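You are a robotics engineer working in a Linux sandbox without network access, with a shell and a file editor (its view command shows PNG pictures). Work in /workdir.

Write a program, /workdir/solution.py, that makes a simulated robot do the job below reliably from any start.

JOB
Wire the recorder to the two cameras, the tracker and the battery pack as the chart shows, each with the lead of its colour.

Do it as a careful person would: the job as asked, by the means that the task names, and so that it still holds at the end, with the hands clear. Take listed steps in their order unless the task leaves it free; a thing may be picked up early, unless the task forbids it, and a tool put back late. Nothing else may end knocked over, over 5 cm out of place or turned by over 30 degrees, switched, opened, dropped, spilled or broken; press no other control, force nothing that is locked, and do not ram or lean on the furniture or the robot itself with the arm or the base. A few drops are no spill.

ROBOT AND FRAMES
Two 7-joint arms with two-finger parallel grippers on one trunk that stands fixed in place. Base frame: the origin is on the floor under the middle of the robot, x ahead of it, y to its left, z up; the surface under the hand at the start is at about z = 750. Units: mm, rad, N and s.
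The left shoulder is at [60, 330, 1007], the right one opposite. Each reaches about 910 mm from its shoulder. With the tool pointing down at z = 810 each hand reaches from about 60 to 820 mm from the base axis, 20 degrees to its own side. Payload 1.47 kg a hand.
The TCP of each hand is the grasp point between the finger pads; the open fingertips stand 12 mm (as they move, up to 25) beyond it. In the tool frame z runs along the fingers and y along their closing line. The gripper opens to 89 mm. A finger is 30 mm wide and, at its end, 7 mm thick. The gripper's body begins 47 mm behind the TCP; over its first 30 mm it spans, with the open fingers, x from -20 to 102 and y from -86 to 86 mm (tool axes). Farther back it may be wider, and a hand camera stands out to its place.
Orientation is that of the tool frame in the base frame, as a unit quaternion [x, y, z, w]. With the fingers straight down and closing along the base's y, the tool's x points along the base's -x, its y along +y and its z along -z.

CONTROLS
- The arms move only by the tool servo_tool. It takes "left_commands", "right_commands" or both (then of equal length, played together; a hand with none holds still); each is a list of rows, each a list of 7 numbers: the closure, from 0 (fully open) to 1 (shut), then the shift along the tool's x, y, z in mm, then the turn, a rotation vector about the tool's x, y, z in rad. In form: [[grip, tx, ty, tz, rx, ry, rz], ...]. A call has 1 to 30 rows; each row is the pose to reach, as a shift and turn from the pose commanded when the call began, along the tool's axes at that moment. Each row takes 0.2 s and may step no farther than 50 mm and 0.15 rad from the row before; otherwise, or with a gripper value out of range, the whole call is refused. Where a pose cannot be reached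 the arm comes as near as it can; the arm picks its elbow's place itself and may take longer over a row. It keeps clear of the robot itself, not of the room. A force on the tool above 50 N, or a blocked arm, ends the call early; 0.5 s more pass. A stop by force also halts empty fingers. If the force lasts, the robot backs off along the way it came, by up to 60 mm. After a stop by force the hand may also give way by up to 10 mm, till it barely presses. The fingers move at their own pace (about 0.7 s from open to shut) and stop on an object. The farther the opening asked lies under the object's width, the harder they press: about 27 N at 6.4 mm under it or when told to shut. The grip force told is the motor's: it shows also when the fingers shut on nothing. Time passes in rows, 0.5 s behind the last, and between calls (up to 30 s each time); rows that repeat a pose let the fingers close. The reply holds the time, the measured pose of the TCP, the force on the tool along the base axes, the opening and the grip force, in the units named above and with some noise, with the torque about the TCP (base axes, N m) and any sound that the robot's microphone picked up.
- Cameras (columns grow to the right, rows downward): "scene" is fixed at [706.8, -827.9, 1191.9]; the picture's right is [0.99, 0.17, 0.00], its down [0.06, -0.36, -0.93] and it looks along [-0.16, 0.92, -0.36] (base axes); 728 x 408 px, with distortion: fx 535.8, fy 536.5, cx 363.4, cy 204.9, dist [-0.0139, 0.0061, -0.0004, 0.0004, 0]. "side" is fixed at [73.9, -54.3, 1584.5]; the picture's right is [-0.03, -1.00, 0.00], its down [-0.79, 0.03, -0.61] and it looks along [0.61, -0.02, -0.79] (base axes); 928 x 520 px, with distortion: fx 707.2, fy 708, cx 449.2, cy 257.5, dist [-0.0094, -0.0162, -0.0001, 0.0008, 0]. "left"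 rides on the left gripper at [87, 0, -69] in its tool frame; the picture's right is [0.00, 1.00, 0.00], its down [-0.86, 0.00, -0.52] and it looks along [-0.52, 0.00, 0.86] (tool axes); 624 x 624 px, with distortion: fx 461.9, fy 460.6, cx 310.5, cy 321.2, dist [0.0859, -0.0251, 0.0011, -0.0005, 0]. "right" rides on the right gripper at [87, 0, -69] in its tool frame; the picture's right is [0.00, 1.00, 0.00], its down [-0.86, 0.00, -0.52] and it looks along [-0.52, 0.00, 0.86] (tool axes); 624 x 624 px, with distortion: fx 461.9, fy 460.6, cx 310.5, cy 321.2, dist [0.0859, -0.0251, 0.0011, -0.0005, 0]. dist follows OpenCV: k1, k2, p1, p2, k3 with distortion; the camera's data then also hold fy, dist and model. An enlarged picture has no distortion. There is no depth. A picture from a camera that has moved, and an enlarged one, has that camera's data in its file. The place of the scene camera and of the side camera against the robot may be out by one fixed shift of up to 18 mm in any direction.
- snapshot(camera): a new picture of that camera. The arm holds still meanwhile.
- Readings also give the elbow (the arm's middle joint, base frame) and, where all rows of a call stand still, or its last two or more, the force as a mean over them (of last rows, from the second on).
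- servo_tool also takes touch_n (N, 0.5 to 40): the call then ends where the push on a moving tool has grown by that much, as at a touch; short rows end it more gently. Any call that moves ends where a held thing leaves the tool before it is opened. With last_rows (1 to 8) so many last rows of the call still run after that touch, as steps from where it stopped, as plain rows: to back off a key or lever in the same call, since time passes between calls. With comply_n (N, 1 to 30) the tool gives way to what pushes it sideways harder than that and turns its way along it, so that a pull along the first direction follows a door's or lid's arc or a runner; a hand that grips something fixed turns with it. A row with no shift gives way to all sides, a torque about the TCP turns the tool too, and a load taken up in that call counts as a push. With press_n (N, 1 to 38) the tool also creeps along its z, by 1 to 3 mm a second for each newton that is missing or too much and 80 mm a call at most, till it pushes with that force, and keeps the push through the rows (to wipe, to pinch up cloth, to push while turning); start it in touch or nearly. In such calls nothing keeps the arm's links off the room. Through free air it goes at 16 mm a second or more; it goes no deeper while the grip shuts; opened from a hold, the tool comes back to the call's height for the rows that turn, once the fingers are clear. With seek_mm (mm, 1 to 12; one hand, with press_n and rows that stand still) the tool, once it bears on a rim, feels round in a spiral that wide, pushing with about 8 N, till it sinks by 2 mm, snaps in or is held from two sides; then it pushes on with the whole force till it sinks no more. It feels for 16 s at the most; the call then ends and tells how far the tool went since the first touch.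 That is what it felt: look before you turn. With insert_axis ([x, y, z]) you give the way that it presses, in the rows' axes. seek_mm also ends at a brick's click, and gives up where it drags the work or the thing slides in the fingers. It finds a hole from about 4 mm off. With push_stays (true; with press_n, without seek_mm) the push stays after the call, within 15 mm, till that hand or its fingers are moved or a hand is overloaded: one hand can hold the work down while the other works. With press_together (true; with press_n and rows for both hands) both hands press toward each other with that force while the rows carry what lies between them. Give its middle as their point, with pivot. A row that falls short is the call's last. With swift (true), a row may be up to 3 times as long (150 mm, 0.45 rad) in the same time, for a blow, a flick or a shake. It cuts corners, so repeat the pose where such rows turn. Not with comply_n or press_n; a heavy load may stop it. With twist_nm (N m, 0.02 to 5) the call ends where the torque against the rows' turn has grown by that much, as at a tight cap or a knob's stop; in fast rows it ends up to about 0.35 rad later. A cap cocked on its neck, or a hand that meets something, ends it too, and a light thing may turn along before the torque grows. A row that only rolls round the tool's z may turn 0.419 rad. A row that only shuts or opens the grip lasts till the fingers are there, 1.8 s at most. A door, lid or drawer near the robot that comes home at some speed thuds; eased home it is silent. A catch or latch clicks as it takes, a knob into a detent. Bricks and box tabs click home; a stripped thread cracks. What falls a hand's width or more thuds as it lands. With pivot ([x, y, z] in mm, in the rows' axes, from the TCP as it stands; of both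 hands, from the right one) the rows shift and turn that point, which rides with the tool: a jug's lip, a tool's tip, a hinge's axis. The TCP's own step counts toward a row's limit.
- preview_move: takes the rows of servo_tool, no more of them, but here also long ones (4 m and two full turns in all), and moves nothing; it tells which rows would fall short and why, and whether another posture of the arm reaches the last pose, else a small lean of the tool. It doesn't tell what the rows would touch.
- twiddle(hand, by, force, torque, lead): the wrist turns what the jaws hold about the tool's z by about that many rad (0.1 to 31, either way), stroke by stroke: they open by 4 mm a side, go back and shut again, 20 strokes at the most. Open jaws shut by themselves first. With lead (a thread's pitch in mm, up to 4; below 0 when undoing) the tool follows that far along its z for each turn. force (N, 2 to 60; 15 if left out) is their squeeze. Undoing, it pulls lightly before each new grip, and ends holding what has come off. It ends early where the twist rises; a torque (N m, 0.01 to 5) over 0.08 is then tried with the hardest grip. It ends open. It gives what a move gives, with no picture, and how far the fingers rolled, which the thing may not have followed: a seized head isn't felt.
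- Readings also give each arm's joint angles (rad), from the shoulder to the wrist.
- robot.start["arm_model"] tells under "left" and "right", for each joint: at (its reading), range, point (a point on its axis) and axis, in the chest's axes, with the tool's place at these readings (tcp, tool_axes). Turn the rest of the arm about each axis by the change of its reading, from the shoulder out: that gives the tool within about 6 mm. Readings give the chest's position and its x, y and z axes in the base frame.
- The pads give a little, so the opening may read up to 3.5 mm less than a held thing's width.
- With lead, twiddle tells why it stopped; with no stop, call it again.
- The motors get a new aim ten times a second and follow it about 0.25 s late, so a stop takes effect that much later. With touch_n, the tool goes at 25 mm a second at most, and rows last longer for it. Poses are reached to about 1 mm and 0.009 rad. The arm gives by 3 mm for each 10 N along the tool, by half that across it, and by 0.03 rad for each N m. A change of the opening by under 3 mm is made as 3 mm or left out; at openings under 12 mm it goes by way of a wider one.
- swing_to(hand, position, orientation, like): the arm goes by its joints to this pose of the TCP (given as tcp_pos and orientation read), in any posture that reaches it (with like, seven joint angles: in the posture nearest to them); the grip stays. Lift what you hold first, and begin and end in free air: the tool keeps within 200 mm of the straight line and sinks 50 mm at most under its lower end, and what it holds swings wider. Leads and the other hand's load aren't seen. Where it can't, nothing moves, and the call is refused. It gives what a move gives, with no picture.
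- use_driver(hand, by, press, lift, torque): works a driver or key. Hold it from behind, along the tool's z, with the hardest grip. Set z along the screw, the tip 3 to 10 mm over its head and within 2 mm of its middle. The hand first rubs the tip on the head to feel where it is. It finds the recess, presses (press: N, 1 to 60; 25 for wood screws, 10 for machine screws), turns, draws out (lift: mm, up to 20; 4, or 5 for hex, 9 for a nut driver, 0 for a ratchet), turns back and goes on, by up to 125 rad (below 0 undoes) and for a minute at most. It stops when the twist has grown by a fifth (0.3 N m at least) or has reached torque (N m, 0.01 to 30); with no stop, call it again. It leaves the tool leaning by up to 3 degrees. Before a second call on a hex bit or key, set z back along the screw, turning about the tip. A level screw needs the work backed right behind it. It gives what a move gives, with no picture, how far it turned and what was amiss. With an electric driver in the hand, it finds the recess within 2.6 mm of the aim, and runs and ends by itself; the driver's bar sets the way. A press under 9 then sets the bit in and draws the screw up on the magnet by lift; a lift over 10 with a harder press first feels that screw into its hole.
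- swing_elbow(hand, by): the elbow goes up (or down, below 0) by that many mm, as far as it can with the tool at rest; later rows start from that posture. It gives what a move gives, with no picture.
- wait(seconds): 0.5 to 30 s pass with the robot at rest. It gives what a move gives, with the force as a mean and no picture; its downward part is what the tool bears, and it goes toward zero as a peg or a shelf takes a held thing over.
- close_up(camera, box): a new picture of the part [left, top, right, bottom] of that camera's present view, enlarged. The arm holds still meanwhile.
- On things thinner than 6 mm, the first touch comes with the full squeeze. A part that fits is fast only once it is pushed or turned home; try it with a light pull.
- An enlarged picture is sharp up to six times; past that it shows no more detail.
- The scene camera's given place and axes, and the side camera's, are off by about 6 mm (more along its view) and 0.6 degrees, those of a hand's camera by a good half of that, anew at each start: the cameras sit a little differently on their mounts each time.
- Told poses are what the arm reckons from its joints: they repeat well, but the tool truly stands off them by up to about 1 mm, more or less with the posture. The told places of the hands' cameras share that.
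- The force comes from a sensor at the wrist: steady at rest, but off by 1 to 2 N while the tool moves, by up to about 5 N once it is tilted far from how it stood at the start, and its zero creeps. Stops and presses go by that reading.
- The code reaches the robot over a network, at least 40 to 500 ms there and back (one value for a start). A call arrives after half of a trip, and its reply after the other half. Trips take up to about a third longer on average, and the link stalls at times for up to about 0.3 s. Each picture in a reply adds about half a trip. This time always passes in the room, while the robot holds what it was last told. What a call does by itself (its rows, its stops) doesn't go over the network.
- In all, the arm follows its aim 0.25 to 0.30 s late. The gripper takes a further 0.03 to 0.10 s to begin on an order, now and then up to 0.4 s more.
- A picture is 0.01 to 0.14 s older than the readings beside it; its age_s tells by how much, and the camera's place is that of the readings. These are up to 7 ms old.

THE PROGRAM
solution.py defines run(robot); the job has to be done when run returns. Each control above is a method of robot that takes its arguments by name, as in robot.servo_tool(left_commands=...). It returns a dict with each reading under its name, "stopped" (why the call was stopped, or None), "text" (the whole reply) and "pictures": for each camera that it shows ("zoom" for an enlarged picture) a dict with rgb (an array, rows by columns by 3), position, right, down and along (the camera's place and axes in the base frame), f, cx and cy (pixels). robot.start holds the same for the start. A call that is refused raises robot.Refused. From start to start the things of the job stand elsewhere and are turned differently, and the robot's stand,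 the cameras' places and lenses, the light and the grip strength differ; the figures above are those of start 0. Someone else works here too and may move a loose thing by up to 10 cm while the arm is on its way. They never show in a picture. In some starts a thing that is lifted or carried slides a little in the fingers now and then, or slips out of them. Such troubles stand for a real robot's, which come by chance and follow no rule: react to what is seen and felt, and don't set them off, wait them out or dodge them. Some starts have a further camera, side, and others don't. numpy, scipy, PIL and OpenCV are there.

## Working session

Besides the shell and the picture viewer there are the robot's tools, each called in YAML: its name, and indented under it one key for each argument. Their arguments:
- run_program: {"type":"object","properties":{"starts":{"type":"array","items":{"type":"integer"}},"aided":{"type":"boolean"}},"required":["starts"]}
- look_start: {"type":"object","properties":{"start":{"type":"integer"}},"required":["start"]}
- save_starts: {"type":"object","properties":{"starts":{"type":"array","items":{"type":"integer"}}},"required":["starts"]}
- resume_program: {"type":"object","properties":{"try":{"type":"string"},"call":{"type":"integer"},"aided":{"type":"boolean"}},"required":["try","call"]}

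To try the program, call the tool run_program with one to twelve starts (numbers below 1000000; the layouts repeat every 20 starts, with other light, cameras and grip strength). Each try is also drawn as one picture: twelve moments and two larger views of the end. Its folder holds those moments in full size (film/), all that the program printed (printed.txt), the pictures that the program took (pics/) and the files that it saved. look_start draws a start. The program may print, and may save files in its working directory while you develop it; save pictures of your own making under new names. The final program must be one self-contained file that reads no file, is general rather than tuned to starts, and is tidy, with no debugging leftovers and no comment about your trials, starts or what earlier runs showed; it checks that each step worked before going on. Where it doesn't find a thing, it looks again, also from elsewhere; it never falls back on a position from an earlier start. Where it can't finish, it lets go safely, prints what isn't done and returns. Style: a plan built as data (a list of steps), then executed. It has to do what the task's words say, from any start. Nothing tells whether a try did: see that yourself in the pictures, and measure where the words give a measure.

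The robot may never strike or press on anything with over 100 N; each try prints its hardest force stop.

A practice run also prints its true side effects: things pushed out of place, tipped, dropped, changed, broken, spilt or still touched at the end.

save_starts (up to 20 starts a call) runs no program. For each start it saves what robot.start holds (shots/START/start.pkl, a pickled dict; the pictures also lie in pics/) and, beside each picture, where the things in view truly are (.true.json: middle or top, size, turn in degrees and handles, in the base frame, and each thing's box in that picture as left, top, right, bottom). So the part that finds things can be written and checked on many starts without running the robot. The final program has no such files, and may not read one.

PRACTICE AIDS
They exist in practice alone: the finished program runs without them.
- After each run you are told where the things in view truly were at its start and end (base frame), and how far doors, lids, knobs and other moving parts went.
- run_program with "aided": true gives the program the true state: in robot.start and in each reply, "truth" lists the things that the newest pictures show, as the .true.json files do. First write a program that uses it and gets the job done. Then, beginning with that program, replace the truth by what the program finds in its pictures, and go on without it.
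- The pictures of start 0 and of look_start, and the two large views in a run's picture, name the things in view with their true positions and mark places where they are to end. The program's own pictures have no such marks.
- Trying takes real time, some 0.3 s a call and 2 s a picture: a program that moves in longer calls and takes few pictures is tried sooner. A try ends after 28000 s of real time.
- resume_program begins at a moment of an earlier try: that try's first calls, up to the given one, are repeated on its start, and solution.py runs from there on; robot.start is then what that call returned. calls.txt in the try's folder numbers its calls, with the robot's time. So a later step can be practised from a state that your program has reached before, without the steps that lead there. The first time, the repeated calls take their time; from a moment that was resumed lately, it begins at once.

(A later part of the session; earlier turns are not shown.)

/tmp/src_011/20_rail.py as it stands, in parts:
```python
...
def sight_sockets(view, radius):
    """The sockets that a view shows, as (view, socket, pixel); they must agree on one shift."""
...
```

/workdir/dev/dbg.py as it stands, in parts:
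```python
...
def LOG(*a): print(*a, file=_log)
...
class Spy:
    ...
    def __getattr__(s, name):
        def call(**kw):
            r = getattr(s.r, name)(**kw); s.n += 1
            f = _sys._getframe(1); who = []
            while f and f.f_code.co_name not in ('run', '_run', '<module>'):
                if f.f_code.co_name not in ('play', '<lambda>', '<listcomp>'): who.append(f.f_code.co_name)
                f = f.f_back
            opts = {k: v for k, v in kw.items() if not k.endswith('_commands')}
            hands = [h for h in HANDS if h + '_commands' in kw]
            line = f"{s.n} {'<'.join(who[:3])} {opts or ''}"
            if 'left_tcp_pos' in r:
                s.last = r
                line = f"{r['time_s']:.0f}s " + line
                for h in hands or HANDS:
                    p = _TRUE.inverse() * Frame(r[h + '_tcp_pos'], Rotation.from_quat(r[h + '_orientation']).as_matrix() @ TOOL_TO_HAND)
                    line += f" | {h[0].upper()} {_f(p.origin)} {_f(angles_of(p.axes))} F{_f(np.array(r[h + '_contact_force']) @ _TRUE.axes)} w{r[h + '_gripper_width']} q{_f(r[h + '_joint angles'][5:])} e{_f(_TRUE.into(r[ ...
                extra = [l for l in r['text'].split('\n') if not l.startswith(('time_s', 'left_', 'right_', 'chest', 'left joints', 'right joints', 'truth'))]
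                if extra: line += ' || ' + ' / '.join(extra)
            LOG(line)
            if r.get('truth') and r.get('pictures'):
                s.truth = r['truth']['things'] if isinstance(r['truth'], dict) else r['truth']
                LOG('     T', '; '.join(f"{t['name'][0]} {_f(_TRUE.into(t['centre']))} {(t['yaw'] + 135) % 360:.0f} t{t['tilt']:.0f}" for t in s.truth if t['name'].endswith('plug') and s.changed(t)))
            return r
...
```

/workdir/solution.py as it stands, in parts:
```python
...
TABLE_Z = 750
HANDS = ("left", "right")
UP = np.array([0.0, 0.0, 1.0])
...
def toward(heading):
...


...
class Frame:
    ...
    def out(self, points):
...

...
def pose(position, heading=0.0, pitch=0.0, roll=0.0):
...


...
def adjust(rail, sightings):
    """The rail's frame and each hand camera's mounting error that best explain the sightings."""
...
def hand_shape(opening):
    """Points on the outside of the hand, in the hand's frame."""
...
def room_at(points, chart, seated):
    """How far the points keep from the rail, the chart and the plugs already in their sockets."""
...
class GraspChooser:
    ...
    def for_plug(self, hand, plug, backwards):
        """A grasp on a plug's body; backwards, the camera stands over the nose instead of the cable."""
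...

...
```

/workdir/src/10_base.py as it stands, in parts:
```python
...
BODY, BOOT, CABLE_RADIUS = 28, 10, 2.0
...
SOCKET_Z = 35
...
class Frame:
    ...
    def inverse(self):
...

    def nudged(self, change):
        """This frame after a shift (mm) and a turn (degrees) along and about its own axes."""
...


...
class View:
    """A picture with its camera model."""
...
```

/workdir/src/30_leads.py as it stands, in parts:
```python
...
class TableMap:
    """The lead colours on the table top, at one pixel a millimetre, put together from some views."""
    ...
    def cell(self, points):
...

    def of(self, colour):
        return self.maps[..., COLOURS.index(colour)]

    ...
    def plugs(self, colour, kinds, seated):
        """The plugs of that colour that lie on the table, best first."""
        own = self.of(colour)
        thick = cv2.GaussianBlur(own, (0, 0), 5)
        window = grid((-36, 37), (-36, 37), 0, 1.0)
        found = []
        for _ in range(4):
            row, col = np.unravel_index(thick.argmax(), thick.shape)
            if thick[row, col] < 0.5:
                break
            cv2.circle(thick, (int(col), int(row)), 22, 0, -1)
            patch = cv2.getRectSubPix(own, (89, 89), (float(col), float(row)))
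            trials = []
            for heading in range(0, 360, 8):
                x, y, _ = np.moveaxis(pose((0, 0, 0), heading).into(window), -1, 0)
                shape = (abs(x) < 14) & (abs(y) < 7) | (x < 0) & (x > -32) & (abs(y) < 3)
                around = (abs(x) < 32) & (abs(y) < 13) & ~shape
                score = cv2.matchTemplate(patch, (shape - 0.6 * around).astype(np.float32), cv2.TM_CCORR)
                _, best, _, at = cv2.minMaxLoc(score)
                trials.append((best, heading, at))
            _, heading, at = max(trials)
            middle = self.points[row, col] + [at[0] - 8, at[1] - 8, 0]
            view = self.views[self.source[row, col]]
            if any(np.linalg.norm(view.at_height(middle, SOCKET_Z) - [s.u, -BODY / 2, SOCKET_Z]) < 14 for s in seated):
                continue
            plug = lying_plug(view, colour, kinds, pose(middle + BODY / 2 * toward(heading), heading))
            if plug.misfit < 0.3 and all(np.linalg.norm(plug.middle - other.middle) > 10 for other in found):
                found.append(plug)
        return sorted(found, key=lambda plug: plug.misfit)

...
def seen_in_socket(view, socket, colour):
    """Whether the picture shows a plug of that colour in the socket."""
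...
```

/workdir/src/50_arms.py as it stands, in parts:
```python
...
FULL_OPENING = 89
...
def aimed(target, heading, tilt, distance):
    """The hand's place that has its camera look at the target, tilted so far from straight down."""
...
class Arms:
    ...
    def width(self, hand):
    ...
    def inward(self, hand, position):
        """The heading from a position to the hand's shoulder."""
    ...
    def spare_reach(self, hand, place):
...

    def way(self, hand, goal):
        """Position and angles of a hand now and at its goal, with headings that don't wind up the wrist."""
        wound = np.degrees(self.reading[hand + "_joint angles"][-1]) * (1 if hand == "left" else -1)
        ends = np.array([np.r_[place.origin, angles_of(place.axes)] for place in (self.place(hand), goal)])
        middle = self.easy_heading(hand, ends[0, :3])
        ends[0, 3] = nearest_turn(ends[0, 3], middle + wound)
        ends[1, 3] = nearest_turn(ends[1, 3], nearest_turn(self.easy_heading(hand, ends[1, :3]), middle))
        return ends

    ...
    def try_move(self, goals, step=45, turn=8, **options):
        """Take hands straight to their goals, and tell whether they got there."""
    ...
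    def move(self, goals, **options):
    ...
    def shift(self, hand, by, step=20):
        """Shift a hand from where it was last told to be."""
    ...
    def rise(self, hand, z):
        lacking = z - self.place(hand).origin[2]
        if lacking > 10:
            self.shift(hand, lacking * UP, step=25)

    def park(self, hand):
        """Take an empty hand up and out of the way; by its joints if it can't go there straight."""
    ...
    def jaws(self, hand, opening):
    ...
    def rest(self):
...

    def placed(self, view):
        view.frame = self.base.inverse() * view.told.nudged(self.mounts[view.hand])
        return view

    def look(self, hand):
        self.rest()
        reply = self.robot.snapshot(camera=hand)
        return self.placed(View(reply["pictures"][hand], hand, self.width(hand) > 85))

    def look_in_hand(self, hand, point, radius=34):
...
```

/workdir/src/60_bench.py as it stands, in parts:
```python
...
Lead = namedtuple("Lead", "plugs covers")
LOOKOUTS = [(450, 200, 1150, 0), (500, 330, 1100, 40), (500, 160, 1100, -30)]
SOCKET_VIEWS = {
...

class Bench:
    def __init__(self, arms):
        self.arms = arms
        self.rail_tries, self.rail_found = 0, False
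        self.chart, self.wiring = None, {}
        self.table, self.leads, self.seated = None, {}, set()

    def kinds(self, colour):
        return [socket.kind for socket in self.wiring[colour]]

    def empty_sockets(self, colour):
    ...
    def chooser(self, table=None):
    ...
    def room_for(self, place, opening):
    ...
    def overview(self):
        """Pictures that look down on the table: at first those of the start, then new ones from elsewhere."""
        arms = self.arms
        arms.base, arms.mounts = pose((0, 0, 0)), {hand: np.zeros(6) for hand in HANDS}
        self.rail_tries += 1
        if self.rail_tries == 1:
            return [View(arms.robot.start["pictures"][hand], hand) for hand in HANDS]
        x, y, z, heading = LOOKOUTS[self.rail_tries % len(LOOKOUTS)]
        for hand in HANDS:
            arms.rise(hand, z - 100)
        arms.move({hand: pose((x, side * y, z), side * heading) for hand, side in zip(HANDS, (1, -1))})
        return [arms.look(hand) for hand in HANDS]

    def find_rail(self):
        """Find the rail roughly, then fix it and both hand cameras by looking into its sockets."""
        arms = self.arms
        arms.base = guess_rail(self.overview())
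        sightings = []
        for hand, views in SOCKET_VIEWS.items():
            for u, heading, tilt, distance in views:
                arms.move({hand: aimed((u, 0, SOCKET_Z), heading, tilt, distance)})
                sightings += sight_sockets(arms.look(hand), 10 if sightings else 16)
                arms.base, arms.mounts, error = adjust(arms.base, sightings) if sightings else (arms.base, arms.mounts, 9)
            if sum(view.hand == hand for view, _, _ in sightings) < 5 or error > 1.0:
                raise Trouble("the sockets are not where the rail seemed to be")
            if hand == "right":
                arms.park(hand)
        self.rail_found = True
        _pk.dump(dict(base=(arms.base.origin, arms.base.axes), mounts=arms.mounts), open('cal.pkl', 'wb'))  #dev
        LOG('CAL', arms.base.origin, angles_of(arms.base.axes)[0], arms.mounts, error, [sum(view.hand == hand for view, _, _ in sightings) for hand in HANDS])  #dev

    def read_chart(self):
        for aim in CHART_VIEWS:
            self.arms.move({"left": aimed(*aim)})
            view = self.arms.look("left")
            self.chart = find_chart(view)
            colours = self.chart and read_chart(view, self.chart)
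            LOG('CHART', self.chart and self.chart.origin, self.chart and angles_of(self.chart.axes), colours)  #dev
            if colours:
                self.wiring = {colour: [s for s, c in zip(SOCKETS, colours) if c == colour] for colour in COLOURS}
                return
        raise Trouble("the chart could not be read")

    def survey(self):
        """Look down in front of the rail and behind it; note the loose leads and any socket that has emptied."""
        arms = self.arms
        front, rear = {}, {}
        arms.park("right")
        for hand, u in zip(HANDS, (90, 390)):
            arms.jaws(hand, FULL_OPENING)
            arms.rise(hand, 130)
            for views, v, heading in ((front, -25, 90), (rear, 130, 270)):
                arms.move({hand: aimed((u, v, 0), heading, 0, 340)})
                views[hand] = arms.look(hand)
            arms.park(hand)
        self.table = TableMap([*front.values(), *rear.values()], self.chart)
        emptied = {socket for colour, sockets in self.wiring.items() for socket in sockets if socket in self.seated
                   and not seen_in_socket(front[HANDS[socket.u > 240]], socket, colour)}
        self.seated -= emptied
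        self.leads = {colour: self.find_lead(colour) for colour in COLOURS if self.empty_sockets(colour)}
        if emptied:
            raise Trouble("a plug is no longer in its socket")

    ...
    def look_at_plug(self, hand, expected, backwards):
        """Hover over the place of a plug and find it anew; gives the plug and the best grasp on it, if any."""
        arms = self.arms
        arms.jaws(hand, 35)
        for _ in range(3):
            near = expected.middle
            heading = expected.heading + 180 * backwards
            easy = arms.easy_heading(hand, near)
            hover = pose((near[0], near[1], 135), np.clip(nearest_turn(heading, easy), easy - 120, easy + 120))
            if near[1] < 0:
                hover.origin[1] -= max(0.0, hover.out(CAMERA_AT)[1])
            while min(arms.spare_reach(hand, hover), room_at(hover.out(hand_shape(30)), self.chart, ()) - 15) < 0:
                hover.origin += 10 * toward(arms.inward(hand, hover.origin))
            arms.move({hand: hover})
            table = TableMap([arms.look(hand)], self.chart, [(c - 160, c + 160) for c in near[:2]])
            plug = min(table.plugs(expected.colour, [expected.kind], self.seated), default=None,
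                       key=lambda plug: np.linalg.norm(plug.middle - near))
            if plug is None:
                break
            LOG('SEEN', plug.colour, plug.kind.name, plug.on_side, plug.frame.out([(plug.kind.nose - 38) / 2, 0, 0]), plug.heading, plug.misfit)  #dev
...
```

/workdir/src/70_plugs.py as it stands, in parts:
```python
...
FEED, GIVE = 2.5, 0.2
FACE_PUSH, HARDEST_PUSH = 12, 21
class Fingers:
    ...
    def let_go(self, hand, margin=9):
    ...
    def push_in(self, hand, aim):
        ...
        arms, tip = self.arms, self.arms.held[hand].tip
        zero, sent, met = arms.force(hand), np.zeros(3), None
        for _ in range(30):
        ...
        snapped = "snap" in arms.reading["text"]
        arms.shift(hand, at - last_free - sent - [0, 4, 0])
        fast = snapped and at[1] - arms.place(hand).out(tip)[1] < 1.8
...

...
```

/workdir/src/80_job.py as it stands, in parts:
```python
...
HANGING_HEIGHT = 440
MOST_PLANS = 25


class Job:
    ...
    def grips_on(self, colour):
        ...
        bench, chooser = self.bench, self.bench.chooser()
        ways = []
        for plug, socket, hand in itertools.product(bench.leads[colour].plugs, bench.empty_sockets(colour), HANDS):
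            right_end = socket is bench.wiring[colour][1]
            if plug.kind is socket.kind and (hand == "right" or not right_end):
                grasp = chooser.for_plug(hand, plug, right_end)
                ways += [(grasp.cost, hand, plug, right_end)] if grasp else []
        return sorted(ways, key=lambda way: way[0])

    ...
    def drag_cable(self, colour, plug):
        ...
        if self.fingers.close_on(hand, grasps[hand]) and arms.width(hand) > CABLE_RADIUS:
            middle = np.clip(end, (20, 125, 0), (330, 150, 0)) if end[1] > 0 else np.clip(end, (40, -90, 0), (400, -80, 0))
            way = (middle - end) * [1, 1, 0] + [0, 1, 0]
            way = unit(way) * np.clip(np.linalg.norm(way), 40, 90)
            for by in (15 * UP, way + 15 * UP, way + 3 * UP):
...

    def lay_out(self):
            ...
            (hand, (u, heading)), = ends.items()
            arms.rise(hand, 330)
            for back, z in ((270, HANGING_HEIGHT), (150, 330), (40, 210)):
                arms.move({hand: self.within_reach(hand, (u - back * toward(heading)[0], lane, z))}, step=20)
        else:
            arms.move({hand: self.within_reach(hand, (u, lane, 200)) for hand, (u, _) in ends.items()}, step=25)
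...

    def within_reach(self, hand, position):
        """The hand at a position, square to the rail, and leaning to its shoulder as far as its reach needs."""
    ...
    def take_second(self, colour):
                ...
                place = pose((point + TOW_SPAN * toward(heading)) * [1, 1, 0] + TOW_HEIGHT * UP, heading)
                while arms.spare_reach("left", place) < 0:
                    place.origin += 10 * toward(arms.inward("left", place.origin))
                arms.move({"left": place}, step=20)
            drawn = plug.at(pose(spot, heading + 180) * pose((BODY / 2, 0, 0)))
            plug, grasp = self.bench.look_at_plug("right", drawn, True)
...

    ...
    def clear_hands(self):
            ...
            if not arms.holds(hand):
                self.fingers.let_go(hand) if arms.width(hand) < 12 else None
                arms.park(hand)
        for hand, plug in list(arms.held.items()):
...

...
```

```bash
cd /workdir && grep -h "^CAL" runs/0{09,10,11}*/log.txt | awk '{print $NF}' | tr '\n' ' '; cat > dev/sub.py <<'EOF'
def sub(f,a,b):
    f='/workdir/src/'+f; s=open(f).read(); assert s.count(a)==1,(f,a,s.count(a)); open(f,'w').write(s.replace(a,b))
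EOF
cat > dev/lint.py <<'EOF'
import ast,builtins,sys,re
src=open('/workdir/solution.py').read(); t=ast.parse(src)
defs=set(dir(builtins)); used=set(); attrs=set(); funcs={}
for n in ast.walk(t):
    if isinstance(n,(ast.FunctionDef,ast.ClassDef)): defs.add(n.name); funcs[n.name]=1
    elif isinstance(n,ast.arg): defs.add(n.arg)
    elif isinstance(n,ast.alias): defs.add((n.asname or n.name).split('.')[0])
    elif isinstance(n,ast.ExceptHandler) and n.name: defs.add(n.name)
    elif isinstance(n,ast.Name): (defs if isinstance(n.ctx,ast.Store) else used).add(n.id)
    elif isinstance(n,ast.Attribute):
        if isinstance(n.ctx,ast.Store): funcs.setdefault(n.attr,0)
        else: attrs.add(n.attr)
print('undefined',used-defs)
print('unused',[f for f in funcs if f not in used|attrs and not f.startswith('__')],[n for n in defs-set(dir(builtins))-used-set(funcs)])
print('unknown members',{m for m in re.findall(r'(?:arms|bench|fingers|self|job|plug|table)\.(\w+)',src) if m not in funcs})
print('long',[i+1 for i,l in enumerate(src.split('\n')) if len(l)>120 and '#dev' not in l][:12])
EOF
python3 - <<'EOF'
exec(open('/workdir/dev/sub.py').read())
sub('50_arms.py','''    def way(self, hand, goal):''','''    def drawn_in(self, hand, place, suits=lambda place: True):
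        """The place, shifted towards the shoulder until it is within reach and suits."""
        for _ in range(30):
            if self.spare_reach(hand, place) >= 0 and suits(place):
                break
            place = pose(10 * toward(self.inward(hand, place.origin))) * place
        return place

    def way(self, hand, goal):''')
sub('50_arms.py','''            self.shift(hand, lacking * UP, step=25)''','''            self.try_move({hand: self.drawn_in(hand, pose(lacking * UP) * self.place(hand))}, step=25)''')
sub('60_bench.py','''            while min(arms.spare_reach(hand, hover), room_at(hover.out(hand_shape(30)), self.chart, ()) - 15) < 0:
                hover.origin += 10 * toward(arms.inward(hand, hover.origin))
            arms.move({hand: hover})
''','''            arms.move({hand: arms.drawn_in(hand, hover, lambda place: self.room_for(place, 35) > 13)})
''')
sub('60_bench.py','LOOKOUTS = [(450, 200, 1150, 0), (500, 330, 1100, 40), (500, 160, 1100, -30)]','LOOKOUTS = [(500, 200, 480), (620, 220, 440), (420, 280, 500)]')
sub('60_bench.py','''        x, y, z, heading = LOOKOUTS[self.rail_tries % len(LOOKOUTS)]
        for hand in HANDS:
            arms.rise(hand, z - 100)
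        arms.move({hand: pose((x, side * y, z), side * heading) for hand, side in zip(HANDS, (1, -1))})
''','''        x, y, height = LOOKOUTS[(self.rail_tries - 2) % len(LOOKOUTS)]
        for hand in HANDS:
            arms.rise(hand, TABLE_Z + 280)
        arms.move({hand: aimed((x, side * y, TABLE_Z), 180, 0, height) for hand, side in zip(HANDS, (1, -1))})
''')
sub('60_bench.py','''        sightings = []
''','''        sightings, error = [], np.inf
''')
sub('60_bench.py','''                arms.base, arms.mounts, error = adjust(arms.base, sightings) if sightings else (arms.base, arms.mounts, 9)
''','''                if sightings:
                    arms.base, arms.mounts, error = adjust(arms.base, sightings)
''')
s=open('/workdir/src/70_plugs.py').read()
a=s.index('        zero, sent, met ='); b=s.index('        arms.shift(hand, at - last_free')
s=s[:a]+'''        zero, at = arms.force(hand), arms.place(hand).out(tip)
        force, met = np.zeros(3), None
        for _ in range(30):
            if met is None:
                last_free, sent = at, np.zeros(3)
            by = (0.6 * (aim - at) if met is None else GIVE * force) * [1, 0, 1] + [0, FEED, 0]
            arms.shift(hand, by)
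            sent, at, force = sent + by, arms.place(hand).out(tip), arms.force(hand) - zero
            LOG('PUSH', at, force)  #dev
            snapped = "snap" in arms.reading["text"]
            if met is None and -force[1] > 2.5:
                met = at[1]
            if snapped or met is not None and -force[1] > (FACE_PUSH if at[1] < met + 1 else HARDEST_PUSH):
                break
'''+s[b:]
open('/workdir/src/70_plugs.py','w').write(s)
sub('80_job.py','''                while arms.spare_reach("left", place) < 0:
                    place.origin += 10 * toward(arms.inward("left", place.origin))
                arms.move({"left": place}, step=20)
''','''                arms.move({"left": arms.drawn_in("left", place)}, step=20)
''')
sub('80_job.py','''                self.fingers.let_go(hand) if arms.width(hand) < 12 else None
''','''                if arms.closure[hand] == 1:
                    self.fingers.let_go(hand)
''')
sub('80_job.py','''        ways = []
        for plug, socket, hand in itertools.product(bench.leads[colour].plugs, bench.empty_sockets(colour), HANDS):
            right_end = socket is bench.wiring[colour][1]
            if plug.kind is socket.kind and (hand == "right" or not right_end):
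                grasp = chooser.for_plug(hand, plug, right_end)
                ways += [(grasp.cost, hand, plug, right_end)] if grasp else []
''','''        empty, ways = bench.empty_sockets(colour), []
        for plug, socket, hand in itertools.product(bench.leads[colour].plugs, empty, HANDS):
            right_end = socket is bench.wiring[colour][1]
            backwards = right_end or hand == "right" and len(empty) == 1
            if plug.kind is socket.kind and (hand == "right" or not right_end):
                grasp = chooser.for_plug(hand, plug, backwards)
                ways += [(grasp.cost, hand, plug, backwards)] if grasp else []
''')
sub('80_job.py','''            arms.rise(hand, 330)
            for back, z in ((270, HANGING_HEIGHT), (150, 330), (40, 210)):
                arms.move({hand: self.within_reach(hand, (u - back * toward(heading)[0], lane, z))}, step=20)
''','''            path = [(*arms.place(hand).origin[:2], HANGING_HEIGHT)] + [
                (u - back * toward(heading)[0], lane, z) for back, z in ((270, HANGING_HEIGHT), (140, 330), (20, 210))]
            for position in path:
                arms.move({hand: self.within_reach(hand, position)}, step=20)
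''')
sub('80_job.py','''            middle = np.clip(end, (20, 125, 0), (330, 150, 0)) if end[1] > 0 else np.clip(end, (40, -90, 0), (400, -80, 0))
            way = (middle - end) * [1, 1, 0] + [0, 1, 0]
''','''            low, high = ((20, 125), (330, 150)) if end[1] > 0 else ((40, -90), (400, -80))
            way = np.r_[np.clip(end[:2], low, high) - end[:2], 0] + [0, 1, 0]
''')
EOF
sed -i "s/ w{r\[h + '_gripper_width'\]} / w{r[h + '_gripper_width']}\/{r[h + '_finger_force']:.0f} /" dev/dbg.py; dev/build.sh && python3 dev/lint.py
```

```text
25 25 25 25 undefined set()
unused ['last'] ['_']
unknown members set()
long [1387, 1390, 1405, 1406, 1407, 1412]
```

run_program:
  starts: [0,12]
  aided: true

```text
start 0: the program ran to its end; ended at 634 s after 304 calls; force stops 0; side effects: none; picture: runs/012_start0/film.png
truly, at the start (base frame, mm): yellow lead middle [623.0, 4.0, 753.0]; yellow plug middle [783.0, -101.0, 757.0], turned -126.0 degrees; yellow plug middle [462.0, 110.0, 757.0], turned 57.0 degrees; red lead middle [638.0, -93.0, 752.0]; red plug middle [488.0, 25.0, 755.0], turned 52.0 degrees; red plug middle [787.0, -209.0, 755.0], turned -128.0 degrees; blue lead middle [725.0, 32.0, 752.0]; blue plug middle [857.0, -106.0, 755.0], turned -136.0 degrees; blue plug middle [594.0, 168.0, 755.0], turned 44.0 degrees; green lead middle [695.0, -26.0, 752.0]; green plug middle [563.0, 111.0, 756.0], turned 44.0 degrees; green plug middle [829.0, -161.0, 756.0], turned -132.0 degrees; wiring chart middle [792.0, 158.0, 883.0], turned -44.0 degrees
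truly, at the end (base frame, mm): yellow lead middle [623.0, 4.0, 753.0]; yellow plug middle [783.0, -101.0, 757.0], turned -126.0 degrees; yellow plug middle [462.0, 110.0, 757.0], turned 57.0 degrees; red lead middle [638.0, -93.0, 752.0]; red plug middle [488.0, 25.0, 755.0], turned 52.0 degrees; red plug middle [787.0, -209.0, 755.0], turned -128.0 degrees; blue lead middle [725.0, 32.0, 752.0]; blue plug middle [857.0, -106.0, 755.0], turned -136.0 degrees; blue plug middle [594.0, 168.0, 755.0], turned 44.0 degrees; green lead middle [695.0, -26.0, 752.0]; green plug middle [563.0, 111.0, 756.0], turned 44.0 degrees; green plug middle [829.0, -161.0, 756.0], turned -132.0 degrees; shipping label middle [877.0, -340.0, 825.0], turned -45.0 degrees; camera box middle [785.0, -439.0, 771.0], turned -41.0 degrees; label feeder middle [895.0, -321.0, 787.0], turned -45.0 degrees; return carton left bottom flap middle [905.0, -594.0, 759.0], turned to 0.0 degrees (shut 90.0, open 0.0)
truly, parts that move: return carton left wall turns from 90 (shut) to 0 (open) degrees: 2 at the start, 2 to 2 on the way, 2 at the end; return carton left bottom flap turns from 90 (shut) to 0 (open) degrees: 0 at the start, 0 to 0 on the way, 0 at the end; return carton left top flap turns from 90 (shut) to 0 (open) degrees: 0 at the start, 0 to 0 on the way, 0 at the end
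find the rail
read the chart
look over the table
Planning anew: a hand did not get where it was sent.
look over the table
Planning anew: a hand did not get where it was sent.
look over the table
Planning anew: a hand did not get where it was sent.
look over the table
Planning anew: a hand did not get where it was sent.
look over the table
Planning anew: a hand did not get where it was sent.
look over the table
Planning anew: a hand did not get where it was sent.
look over the table
Planning anew: a hand did not get where it was sent.
look over the table
Planning anew: a hand did not get where it was sent.
look over the table
Planning anew: a hand did not get where it was sent.
look over the table
Planning anew: a hand did not get where it was sent.
look over the table
Planning anew: a hand did not get where it was sent.
look over the table
Planning anew: a hand did not get where it was sent.
look over the table
Planning anew: a hand did not get where it was sent.
look over the table
Planning anew: a hand did not get where it was sent.
look over the table
Planning anew: a hand did not get where it was sent.
look over the table
Planning anew: a hand did not get where it was sent.
look over the table
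Planning anew: a hand did not get where it was sent.
look over the table
Planning anew: a hand did not get where it was sent.
look over the table
Planning anew: a hand did not get where it was sent.
look over the table
Planning anew: a hand did not get where it was sent.
look over the table
Planning anew: a hand did not get where it was sent.
look over the table
Planning anew: a hand did not get where it was sent.
look over the table
Planning anew: a hand did not get where it was sent.
look over the table
Planning anew: a hand did not get where it was sent.
look over the table
Planning anew: a hand did not get where it was sent.
Not done. Still empty: tracker, camera B, recorder NET, recorder CAM A, recorder CAM B, recorder POWER, camera A, battery
real 712 calls 304

start 12: the program ran to its end; ended at 686 s after 304 calls; force stops 0; side effects: none; picture: runs/012_start12/film.png
truly, at the start (base frame, mm): yellow lead middle [638.0, 31.0, 753.0]; yellow plug middle [780.0, -99.0, 757.0], turned -132.0 degrees; yellow plug middle [496.0, 161.0, 757.0], turned 48.0 degrees; red lead middle [669.0, -118.0, 753.0]; red plug middle [520.0, 1.0, 758.0], turned 52.0 degrees; red plug middle [818.0, -236.0, 755.0], turned -128.0 degrees; blue lead middle [707.0, 54.0, 752.0]; blue plug middle [839.0, -83.0, 755.0], turned -136.0 degrees; blue plug middle [575.0, 190.0, 755.0], turned 44.0 degrees; green lead middle [581.0, -75.0, 752.0]; green plug middle [446.0, 60.0, 756.0], turned 45.0 degrees; green plug middle [716.0, -210.0, 756.0], turned -135.0 degrees
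truly, at the end (base frame, mm): yellow lead middle [638.0, 31.0, 753.0]; yellow plug middle [780.0, -99.0, 757.0], turned -132.0 degrees; yellow plug middle [496.0, 161.0, 757.0], turned 48.0 degrees; red lead middle [669.0, -118.0, 753.0]; red plug middle [520.0, 1.0, 758.0], turned 52.0 degrees; red plug middle [818.0, -236.0, 755.0], turned -128.0 degrees; blue lead middle [707.0, 54.0, 752.0]; blue plug middle [839.0, -83.0, 755.0], turned -136.0 degrees; blue plug middle [575.0, 190.0, 755.0], turned 44.0 degrees; green lead middle [581.0, -75.0, 752.0]; green plug middle [446.0, 60.0, 756.0], turned 45.0 degrees; green plug middle [716.0, -210.0, 756.0], turned -135.0 degrees; shipping label middle [877.0, -340.0, 825.0], turned -45.0 degrees; camera box middle [785.0, -439.0, 771.0], turned -41.0 degrees; label feeder middle [895.0, -321.0, 787.0], turned -45.0 degrees; return carton left bottom flap middle [905.0, -594.0, 759.0], turned to 0.0 degrees (shut 90.0, open 0.0)
truly, parts that move: return carton left wall turns from 90 (shut) to 0 (open) degrees: 2 at the start, 2 to 2 on the way, 2 at the end; return carton left bottom flap turns from 90 (shut) to 0 (open) degrees: 0 at the start, 0 to 0 on the way, 0 at the end
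find the rail
read the chart
look over the table
Planning anew: a hand did not get where it was sent.
look over the table
Planning anew: a hand did not get where it was sent.
look over the table
Planning anew: a hand did not get where it was sent.
look over the table
Planning anew: a hand did not get where it was sent.
look over the table
Planning anew: a hand did not get where it was sent.
look over the table
Planning anew: a hand did not get where it was sent.
look over the table
Planning anew: a hand did not get where it was sent.
look over the table
Planning anew: a hand did not get where it was sent.
look over the table
Planning anew: a hand did not get where it was sent.
look over the table
Planning anew: a hand did not get where it was sent.
look over the table
Planning anew: a hand did not get where it was sent.
look over the table
Planning anew: a hand did not get where it was sent.
look over the table
Planning anew: a hand did not get where it was sent.
look over the table
Planning anew: a hand did not get where it was sent.
look over the table
Planning anew: a hand did not get where it was sent.
look over the table
Planning anew: a hand did not get where it was sent.
look over the table
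Planning anew: a hand did not get where it was sent.
look over the table
Planning anew: a hand did not get where it was sent.
look over the table
Planning anew: a hand did not get where it was sent.
look over the table
Planning anew: a hand did not get where it was sent.
look over the table
Planning anew: a hand did not get where it was sent.
look over the table
Planning anew: a hand did not get where it was sent.
look over the table
Planning anew: a hand did not get where it was sent.
look over the table
Planning anew: a hand did not get where it was sent.
look over the table
Planning anew: a hand did not get where it was sent.
Not done. Still empty: tracker, camera B, recorder NET, recorder CAM A, recorder CAM B, recorder POWER, camera A, battery
real 758 calls 304
```

```bash
cd /workdir && sed -n 28,58p runs/012_start0/log.txt | grep -v "wait\|rest\|     T" | cut -c1-480; grep CAL runs/012*/log.txt | cut -c1-330
```

```text
32s 21 try_move<move<find_rail  | L [119.4 -75.4 120.8] [90.2 31.0 -0.5] F[-0.6 -0.1 0.1] w88.8/0 q[1.1 -1.2] e[-277 -126 471]
23 look<find_rail<execute {'camera': 'left'}
35s 24 try_move<move<find_rail  | L [88.7 -27.6 131.8] [135.1 13.8 0.1] F[-0.1 0.3 -0.1] w88.8/0 q[1.2 -0.8] e[-279 -87 488]
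26 look<find_rail<execute {'camera': 'left'}
CAL [399.55  24.92 750.45] -45.05052155174793 {'left': array([ 2.19, -0.2 ,  2.16,  0.18, -0.17,  0.22]), 'right': array([ 0.16, -4.36, -3.85,  0.17, -0.2 ,  0.37])} 0.21493176025317953 [14, 11]
STEP read the chart
40s 27 try_move<move<read_chart  | L [135.6 57.1 344.6] [74.8 34.2 0.4] F[-0.5 0.2 -0.2] w88.8/0 q[1.3 -1.7] e[-324 -63 521]
29 look<read_chart<execute {'camera': 'left'}
CHART [190.38 278.     0.  ] [ 1. -0. 63.] ['yellow', 'blue', 'yellow', 'red', 'blue', 'green', 'red', 'green']
STEP look over the table
44s 30 try_move<move<survey  | L [89.9 14.4 236.9] [89.9 -31.0 -0.1] F[0.3 0.1 0.5] w88.8/0 q[1.5 -2.1] e[-304 -9 513]
32 look<survey<execute {'camera': 'left'}
50s 33 try_move<move<survey  | L [90.0 81.2 236.0] [-113.7 -31.2 -0.0] F[-0.1 0.4 0.0] w88.8/0 q[0.9 1.5] e[-371 -26 542]
51s 34 try_move<move<survey  | L [89.4 92.2 237.3] [-89.9 -30.7 0.3] F[-0.4 0.1 0.3] w88.8/0 q[1.2 1.7] e[-330 -39 526]
36 look<survey<execute {'camera': 'left'}
56s 37 try_move<park<survey  | L [-140.4 41.2 261.3] [174.8 -0.1 -0.0] F[0.4 -0.1 -0.1] w88.8/0 q[1.3 -0.0] e[-567 42 525]
60s 38 try_move<move<survey  | R [407.7 -2.7 236.8] [115.0 -23.1 0.1] F[0.2 0.1 -0.2] w88.8/0 q[2.2 2.3] e[184 -274 363] || right hand out of reach, approached as far as the arm can: row 14 (row 14: joint 1 at its end (1 is at the shoulder); short by 8.0 mm and 0.14 rad)
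TROUBLE a hand did not get where it was sent
64s 40 try_move<park<clear_hands  | R [469.5 -50.1 240.8] [-170.3 -0.2 -0.2] F[-0.1 0.1 -0.1] w88.8/0 q[2.0 1.1] e[279 -400 350]
STEP look over the table
runs/012_start0/log.txt:CAL [399.55  24.92 750.45] -45.05052155174793 {'left': array([ 2.19, -0.2 ,  2.16,  0.18, -0.17,  0.22]), 'right': array([ 0.16, -4.36, -3.85,  0.17, -0.2 ,  0.37])} 0.21493176025317953 [14, 11]
runs/012_start12/log.txt:CAL [399.29  24.23 751.23] -45.14867182857549 {'left': array([-0.43,  0.64, -5.48, -0.02,  0.12,  0.06]), 'right': array([  1.8 ,   0.58, -10.19,  -0.07,  -0.05,   0.2 ])} 0.2037025368658476 [14, 13]
```

```bash
cd /workdir && python3 - <<'EOF'
exec(open('/workdir/dev/sub.py').read())
s=open('/workdir/src/60_bench.py').read()
a=s.index('        front, rear = {}, {}'); b=s.index('        self.seated -= emptied')
s=s[:a]+'''        views = []
        arms.park("right")
        for hand, aims in SURVEY_VIEWS.items():
            arms.jaws(hand, FULL_OPENING)
            arms.rise(hand, 130)
            views += [arms.look_from(hand, aimed((u, v, 0), heading, 0, 340)) for u, v, heading in aims]
            arms.park(hand)
        self.table = TableMap(views, self.chart)
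        emptied = {socket for colour, sockets in self.wiring.items() for socket in sockets if socket in self.seated
                   and not seen_in_socket(self.table.view_of((socket.u, -BODY)), socket, colour)}
'''+s[b:]
s=s.replace('''

class Bench:''','''
SURVEY_VIEWS = {"left": [(90, -25, 90), (90, 130, 270)], "right": [(350, -50, 180), (390, 130, 270)]}


class Bench:''',1)
open('/workdir/src/60_bench.py','w').write(s)
sub('60_bench.py','''        arms.move({hand: aimed((x, side * y, TABLE_Z), 180, 0, height) for hand, side in zip(HANDS, (1, -1))})
        return [arms.look(hand) for hand in HANDS]
''','''        return [arms.look_from(hand, aimed((x, side * y, TABLE_Z), 180, 0, height))
                for hand, side in zip(HANDS, (1, -1))]
''')
sub('60_bench.py','''                arms.move({hand: aimed((u, 0, SOCKET_Z), heading, tilt, distance)})
                sightings += sight_sockets(arms.look(hand), 10 if sightings else 16)
''','''                view = arms.look_from(hand, aimed((u, 0, SOCKET_Z), heading, tilt, distance))
                sightings += sight_sockets(view, 10 if sightings else 16)
''')
sub('60_bench.py','''            self.arms.move({"left": aimed(*aim)})
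            view = self.arms.look("left")
''','''            view = self.arms.look_from("left", aimed(*aim))
''')
sub('60_bench.py','''            arms.move({hand: arms.drawn_in(hand, hover, lambda place: self.room_for(place, 35) > 13)})
            table = TableMap([arms.look(hand)], self.chart, [(c - 160, c + 160) for c in near[:2]])
''','''            view = arms.look_from(hand, arms.drawn_in(hand, hover, lambda place: self.room_for(place, 35) > 13))
            table = TableMap([view], self.chart, [(c - 160, c + 160) for c in near[:2]])
''')
sub('50_arms.py','''    def placed(self, view):
        view.frame = self.base.inverse() * view.told.nudged(self.mounts[view.hand])
        return view

    def look(self, hand):
        self.rest()
        reply = self.robot.snapshot(camera=hand)
        return self.placed(View(reply["pictures"][hand], hand, self.width(hand) > 85))
''','''    def look_from(self, hand, place):
        """A picture taken with the hand at a place, or as near to it as it gets."""
        self.try_move({hand: place})
        self.rest()
        view = View(self.robot.snapshot(camera=hand)["pictures"][hand], hand, self.width(hand) > 85)
        view.frame = self.base.inverse() * view.told.nudged(self.mounts[hand])
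        return view
''')
sub('30_leads.py','''    def of(self, colour):''','''    def view_of(self, point):
        return self.views[self.source[self.cell(point)]]

    def of(self, colour):''')
sub('30_leads.py','self.views[self.source[row, col]]','self.view_of(self.points[row, col])')
sub('80_job.py','MOST_PLANS = 25','MOST_PLANS = 25\nMOST_PLANS = 5  #dev')
EOF
dev/build.sh && python3 dev/lint.py
```

```text
undefined set()
unused ['last'] ['_']
unknown members set()
long [1389, 1392, 1407, 1408, 1409, 1414]
```

run_program:
  starts: [0,12]
  aided: true

```text
start 0: the program ran to its end; ended at 1222 s after 804 calls; force stops 0; side effects: none; picture: runs/013_start0/film.png
truly, at the start (base frame, mm): yellow lead middle [623.0, 4.0, 753.0]; yellow plug middle [783.0, -101.0, 757.0], turned -126.0 degrees; yellow plug middle [462.0, 110.0, 757.0], turned 57.0 degrees; red lead middle [638.0, -93.0, 752.0]; red plug middle [488.0, 25.0, 755.0], turned 52.0 degrees; red plug middle [787.0, -209.0, 755.0], turned -128.0 degrees; blue lead middle [725.0, 32.0, 752.0]; blue plug middle [857.0, -106.0, 755.0], turned -136.0 degrees; blue plug middle [594.0, 168.0, 755.0], turned 44.0 degrees; green lead middle [695.0, -26.0, 752.0]; green plug middle [563.0, 111.0, 756.0], turned 44.0 degrees; green plug middle [829.0, -161.0, 756.0], turned -132.0 degrees; wiring chart middle [792.0, 158.0, 883.0], turned -44.0 degrees
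truly, at the end (base frame, mm): yellow lead middle [385.0, -116.0, 767.0]; yellow plug middle [507.0, -101.0, 785.0], turned -45.0 degrees; yellow plug middle [391.0, 16.0, 786.0], turned -45.0 degrees; red lead middle [527.0, -259.0, 765.0]; red plug middle [534.0, -131.0, 785.0], turned -45.0 degrees; red plug middle [646.0, -245.0, 785.0], turned -45.0 degrees; blue lead middle [696.0, -158.0, 768.0]; blue plug middle [676.0, -123.0, 758.0], turned 112.0 degrees; blue plug middle [620.0, -49.0, 763.0], turned 20.0 degrees; green lead middle [587.0, -318.0, 766.0]; green plug middle [591.0, -187.0, 785.0], turned -45.0 degrees; green plug middle [707.0, -304.0, 786.0], turned -45.0 degrees; shipping label middle [877.0, -340.0, 825.0], turned -45.0 degrees; camera box middle [785.0, -439.0, 771.0], turned -41.0 degrees; label feeder middle [895.0, -321.0, 787.0], turned -45.0 degrees; return carton left bottom flap middle [905.0, -594.0, 759.0], turned to 0.0 degrees (shut 90.0, open 0.0)
truly, parts that move: return carton left wall turns from 90 (shut) to 0 (open) degrees: 2 at the start, 2 to 2 on the way, 2 at the end; return carton left bottom flap turns from 90 (shut) to 0 (open) degrees: 0 at the start, 0 to 0 on the way, 0 at the end; return carton left top flap turns from 90 (shut) to 0 (open) degrees: 0 at the start, 0 to 0 on the way, 0 at the end; return carton front bottom flap turns from 90 (shut) to 0 (open) degrees: 0 at the start, 0 to 0 on the way, 0 at the end
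find the rail
read the chart
look over the table
lay the yellow lead ready
take its left plug
take its right plug
carry it over the rail
plug it into the tracker socket
plug it into the recorder NET socket
check the sockets and look over the table
lay the green lead ready
take its left plug
take its right plug
carry it over the rail
plug it into the recorder POWER socket
plug it into the battery socket
check the sockets and look over the table
lay the blue lead ready
take its left plug
take its right plug
Planning anew: a hand did not get where it was sent.
look over the table
lay the red lead ready
Planning anew: the red lead could not be laid clear.
look over the table
lay the red lead ready
take its left plug
take its right plug
carry it over the rail
plug it into the recorder CAM A socket
plug it into the camera A socket
check the sockets and look over the table
lay the blue lead ready
Planning anew: a hand did not get where it was sent.
look over the table
lay the blue lead ready
Planning anew: the blue plug is not where it was.
look over the table
lay the blue lead ready
Planning anew: the blue plug is not where it was.
Not done. Still empty: camera B, recorder CAM B
real 2271 calls 804

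start 12: the program ran to its end; ended at 1172 s after 581 calls; force stops 0; side effects: none; picture: runs/013_start12/film.png
truly, at the start (base frame, mm): yellow lead middle [638.0, 31.0, 753.0]; yellow plug middle [780.0, -99.0, 757.0], turned -132.0 degrees; yellow plug middle [496.0, 161.0, 757.0], turned 48.0 degrees; red lead middle [669.0, -118.0, 753.0]; red plug middle [520.0, 1.0, 758.0], turned 52.0 degrees; red plug middle [818.0, -236.0, 755.0], turned -128.0 degrees; blue lead middle [707.0, 54.0, 752.0]; blue plug middle [839.0, -83.0, 755.0], turned -136.0 degrees; blue plug middle [575.0, 190.0, 755.0], turned 44.0 degrees; green lead middle [581.0, -75.0, 752.0]; green plug middle [446.0, 60.0, 756.0], turned 45.0 degrees; green plug middle [716.0, -210.0, 756.0], turned -135.0 degrees
truly, at the end (base frame, mm): yellow lead middle [385.0, -116.0, 768.0]; yellow plug middle [507.0, -101.0, 786.0], turned -45.0 degrees; yellow plug middle [391.0, 16.0, 786.0], turned -45.0 degrees; red lead middle [669.0, -118.0, 753.0]; red plug middle [521.0, 2.0, 757.0], turned 51.0 degrees; red plug middle [818.0, -236.0, 755.0], turned -128.0 degrees; blue lead middle [629.0, -9.0, 771.0]; blue plug middle [693.0, -51.0, 755.0], turned -138.0 degrees; blue plug middle [508.0, 114.0, 761.0], turned 45.0 degrees; green lead middle [581.0, -75.0, 752.0]; green plug middle [445.0, 60.0, 756.0], turned 46.0 degrees; green plug middle [716.0, -210.0, 756.0], turned -135.0 degrees; shipping label middle [877.0, -340.0, 825.0], turned -45.0 degrees; camera box middle [785.0, -439.0, 771.0], turned -41.0 degrees; label feeder middle [895.0, -321.0, 787.0], turned -45.0 degrees; return carton left bottom flap middle [905.0, -594.0, 759.0], turned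 to 0.0 degrees (shut 90.0, open 0.0)
truly, parts that move: return carton left wall turns from 90 (shut) to 0 (open) degrees: 2 at the start, 2 to 2 on the way, 2 at the end; return carton left bottom flap turns from 90 (shut) to 0 (open) degrees: 0 at the start, 0 to 0 on the way, 0 at the end
find the rail
read the chart
look over the table
lay the yellow lead ready
take its left plug
take its right plug
carry it over the rail
plug it into the tracker socket
plug it into the recorder NET socket
check the sockets and look over the table
lay the blue lead ready
take its left plug
take its right plug
Planning anew: a hand did not get where it was sent.
look over the table
lay the red lead ready
Planning anew: the red lead could not be laid clear.
look over the table
lay the red lead ready
Planning anew: the red lead could not be laid clear.
look over the table
lay the blue lead ready
Planning anew: a hand did not get where it was sent.
look over the table
lay the red lead ready
Planning anew: the red lead could not be laid clear.
Not done. Still empty: camera B, recorder CAM A, recorder CAM B, recorder POWER, camera A, battery
real 1898 calls 581
```

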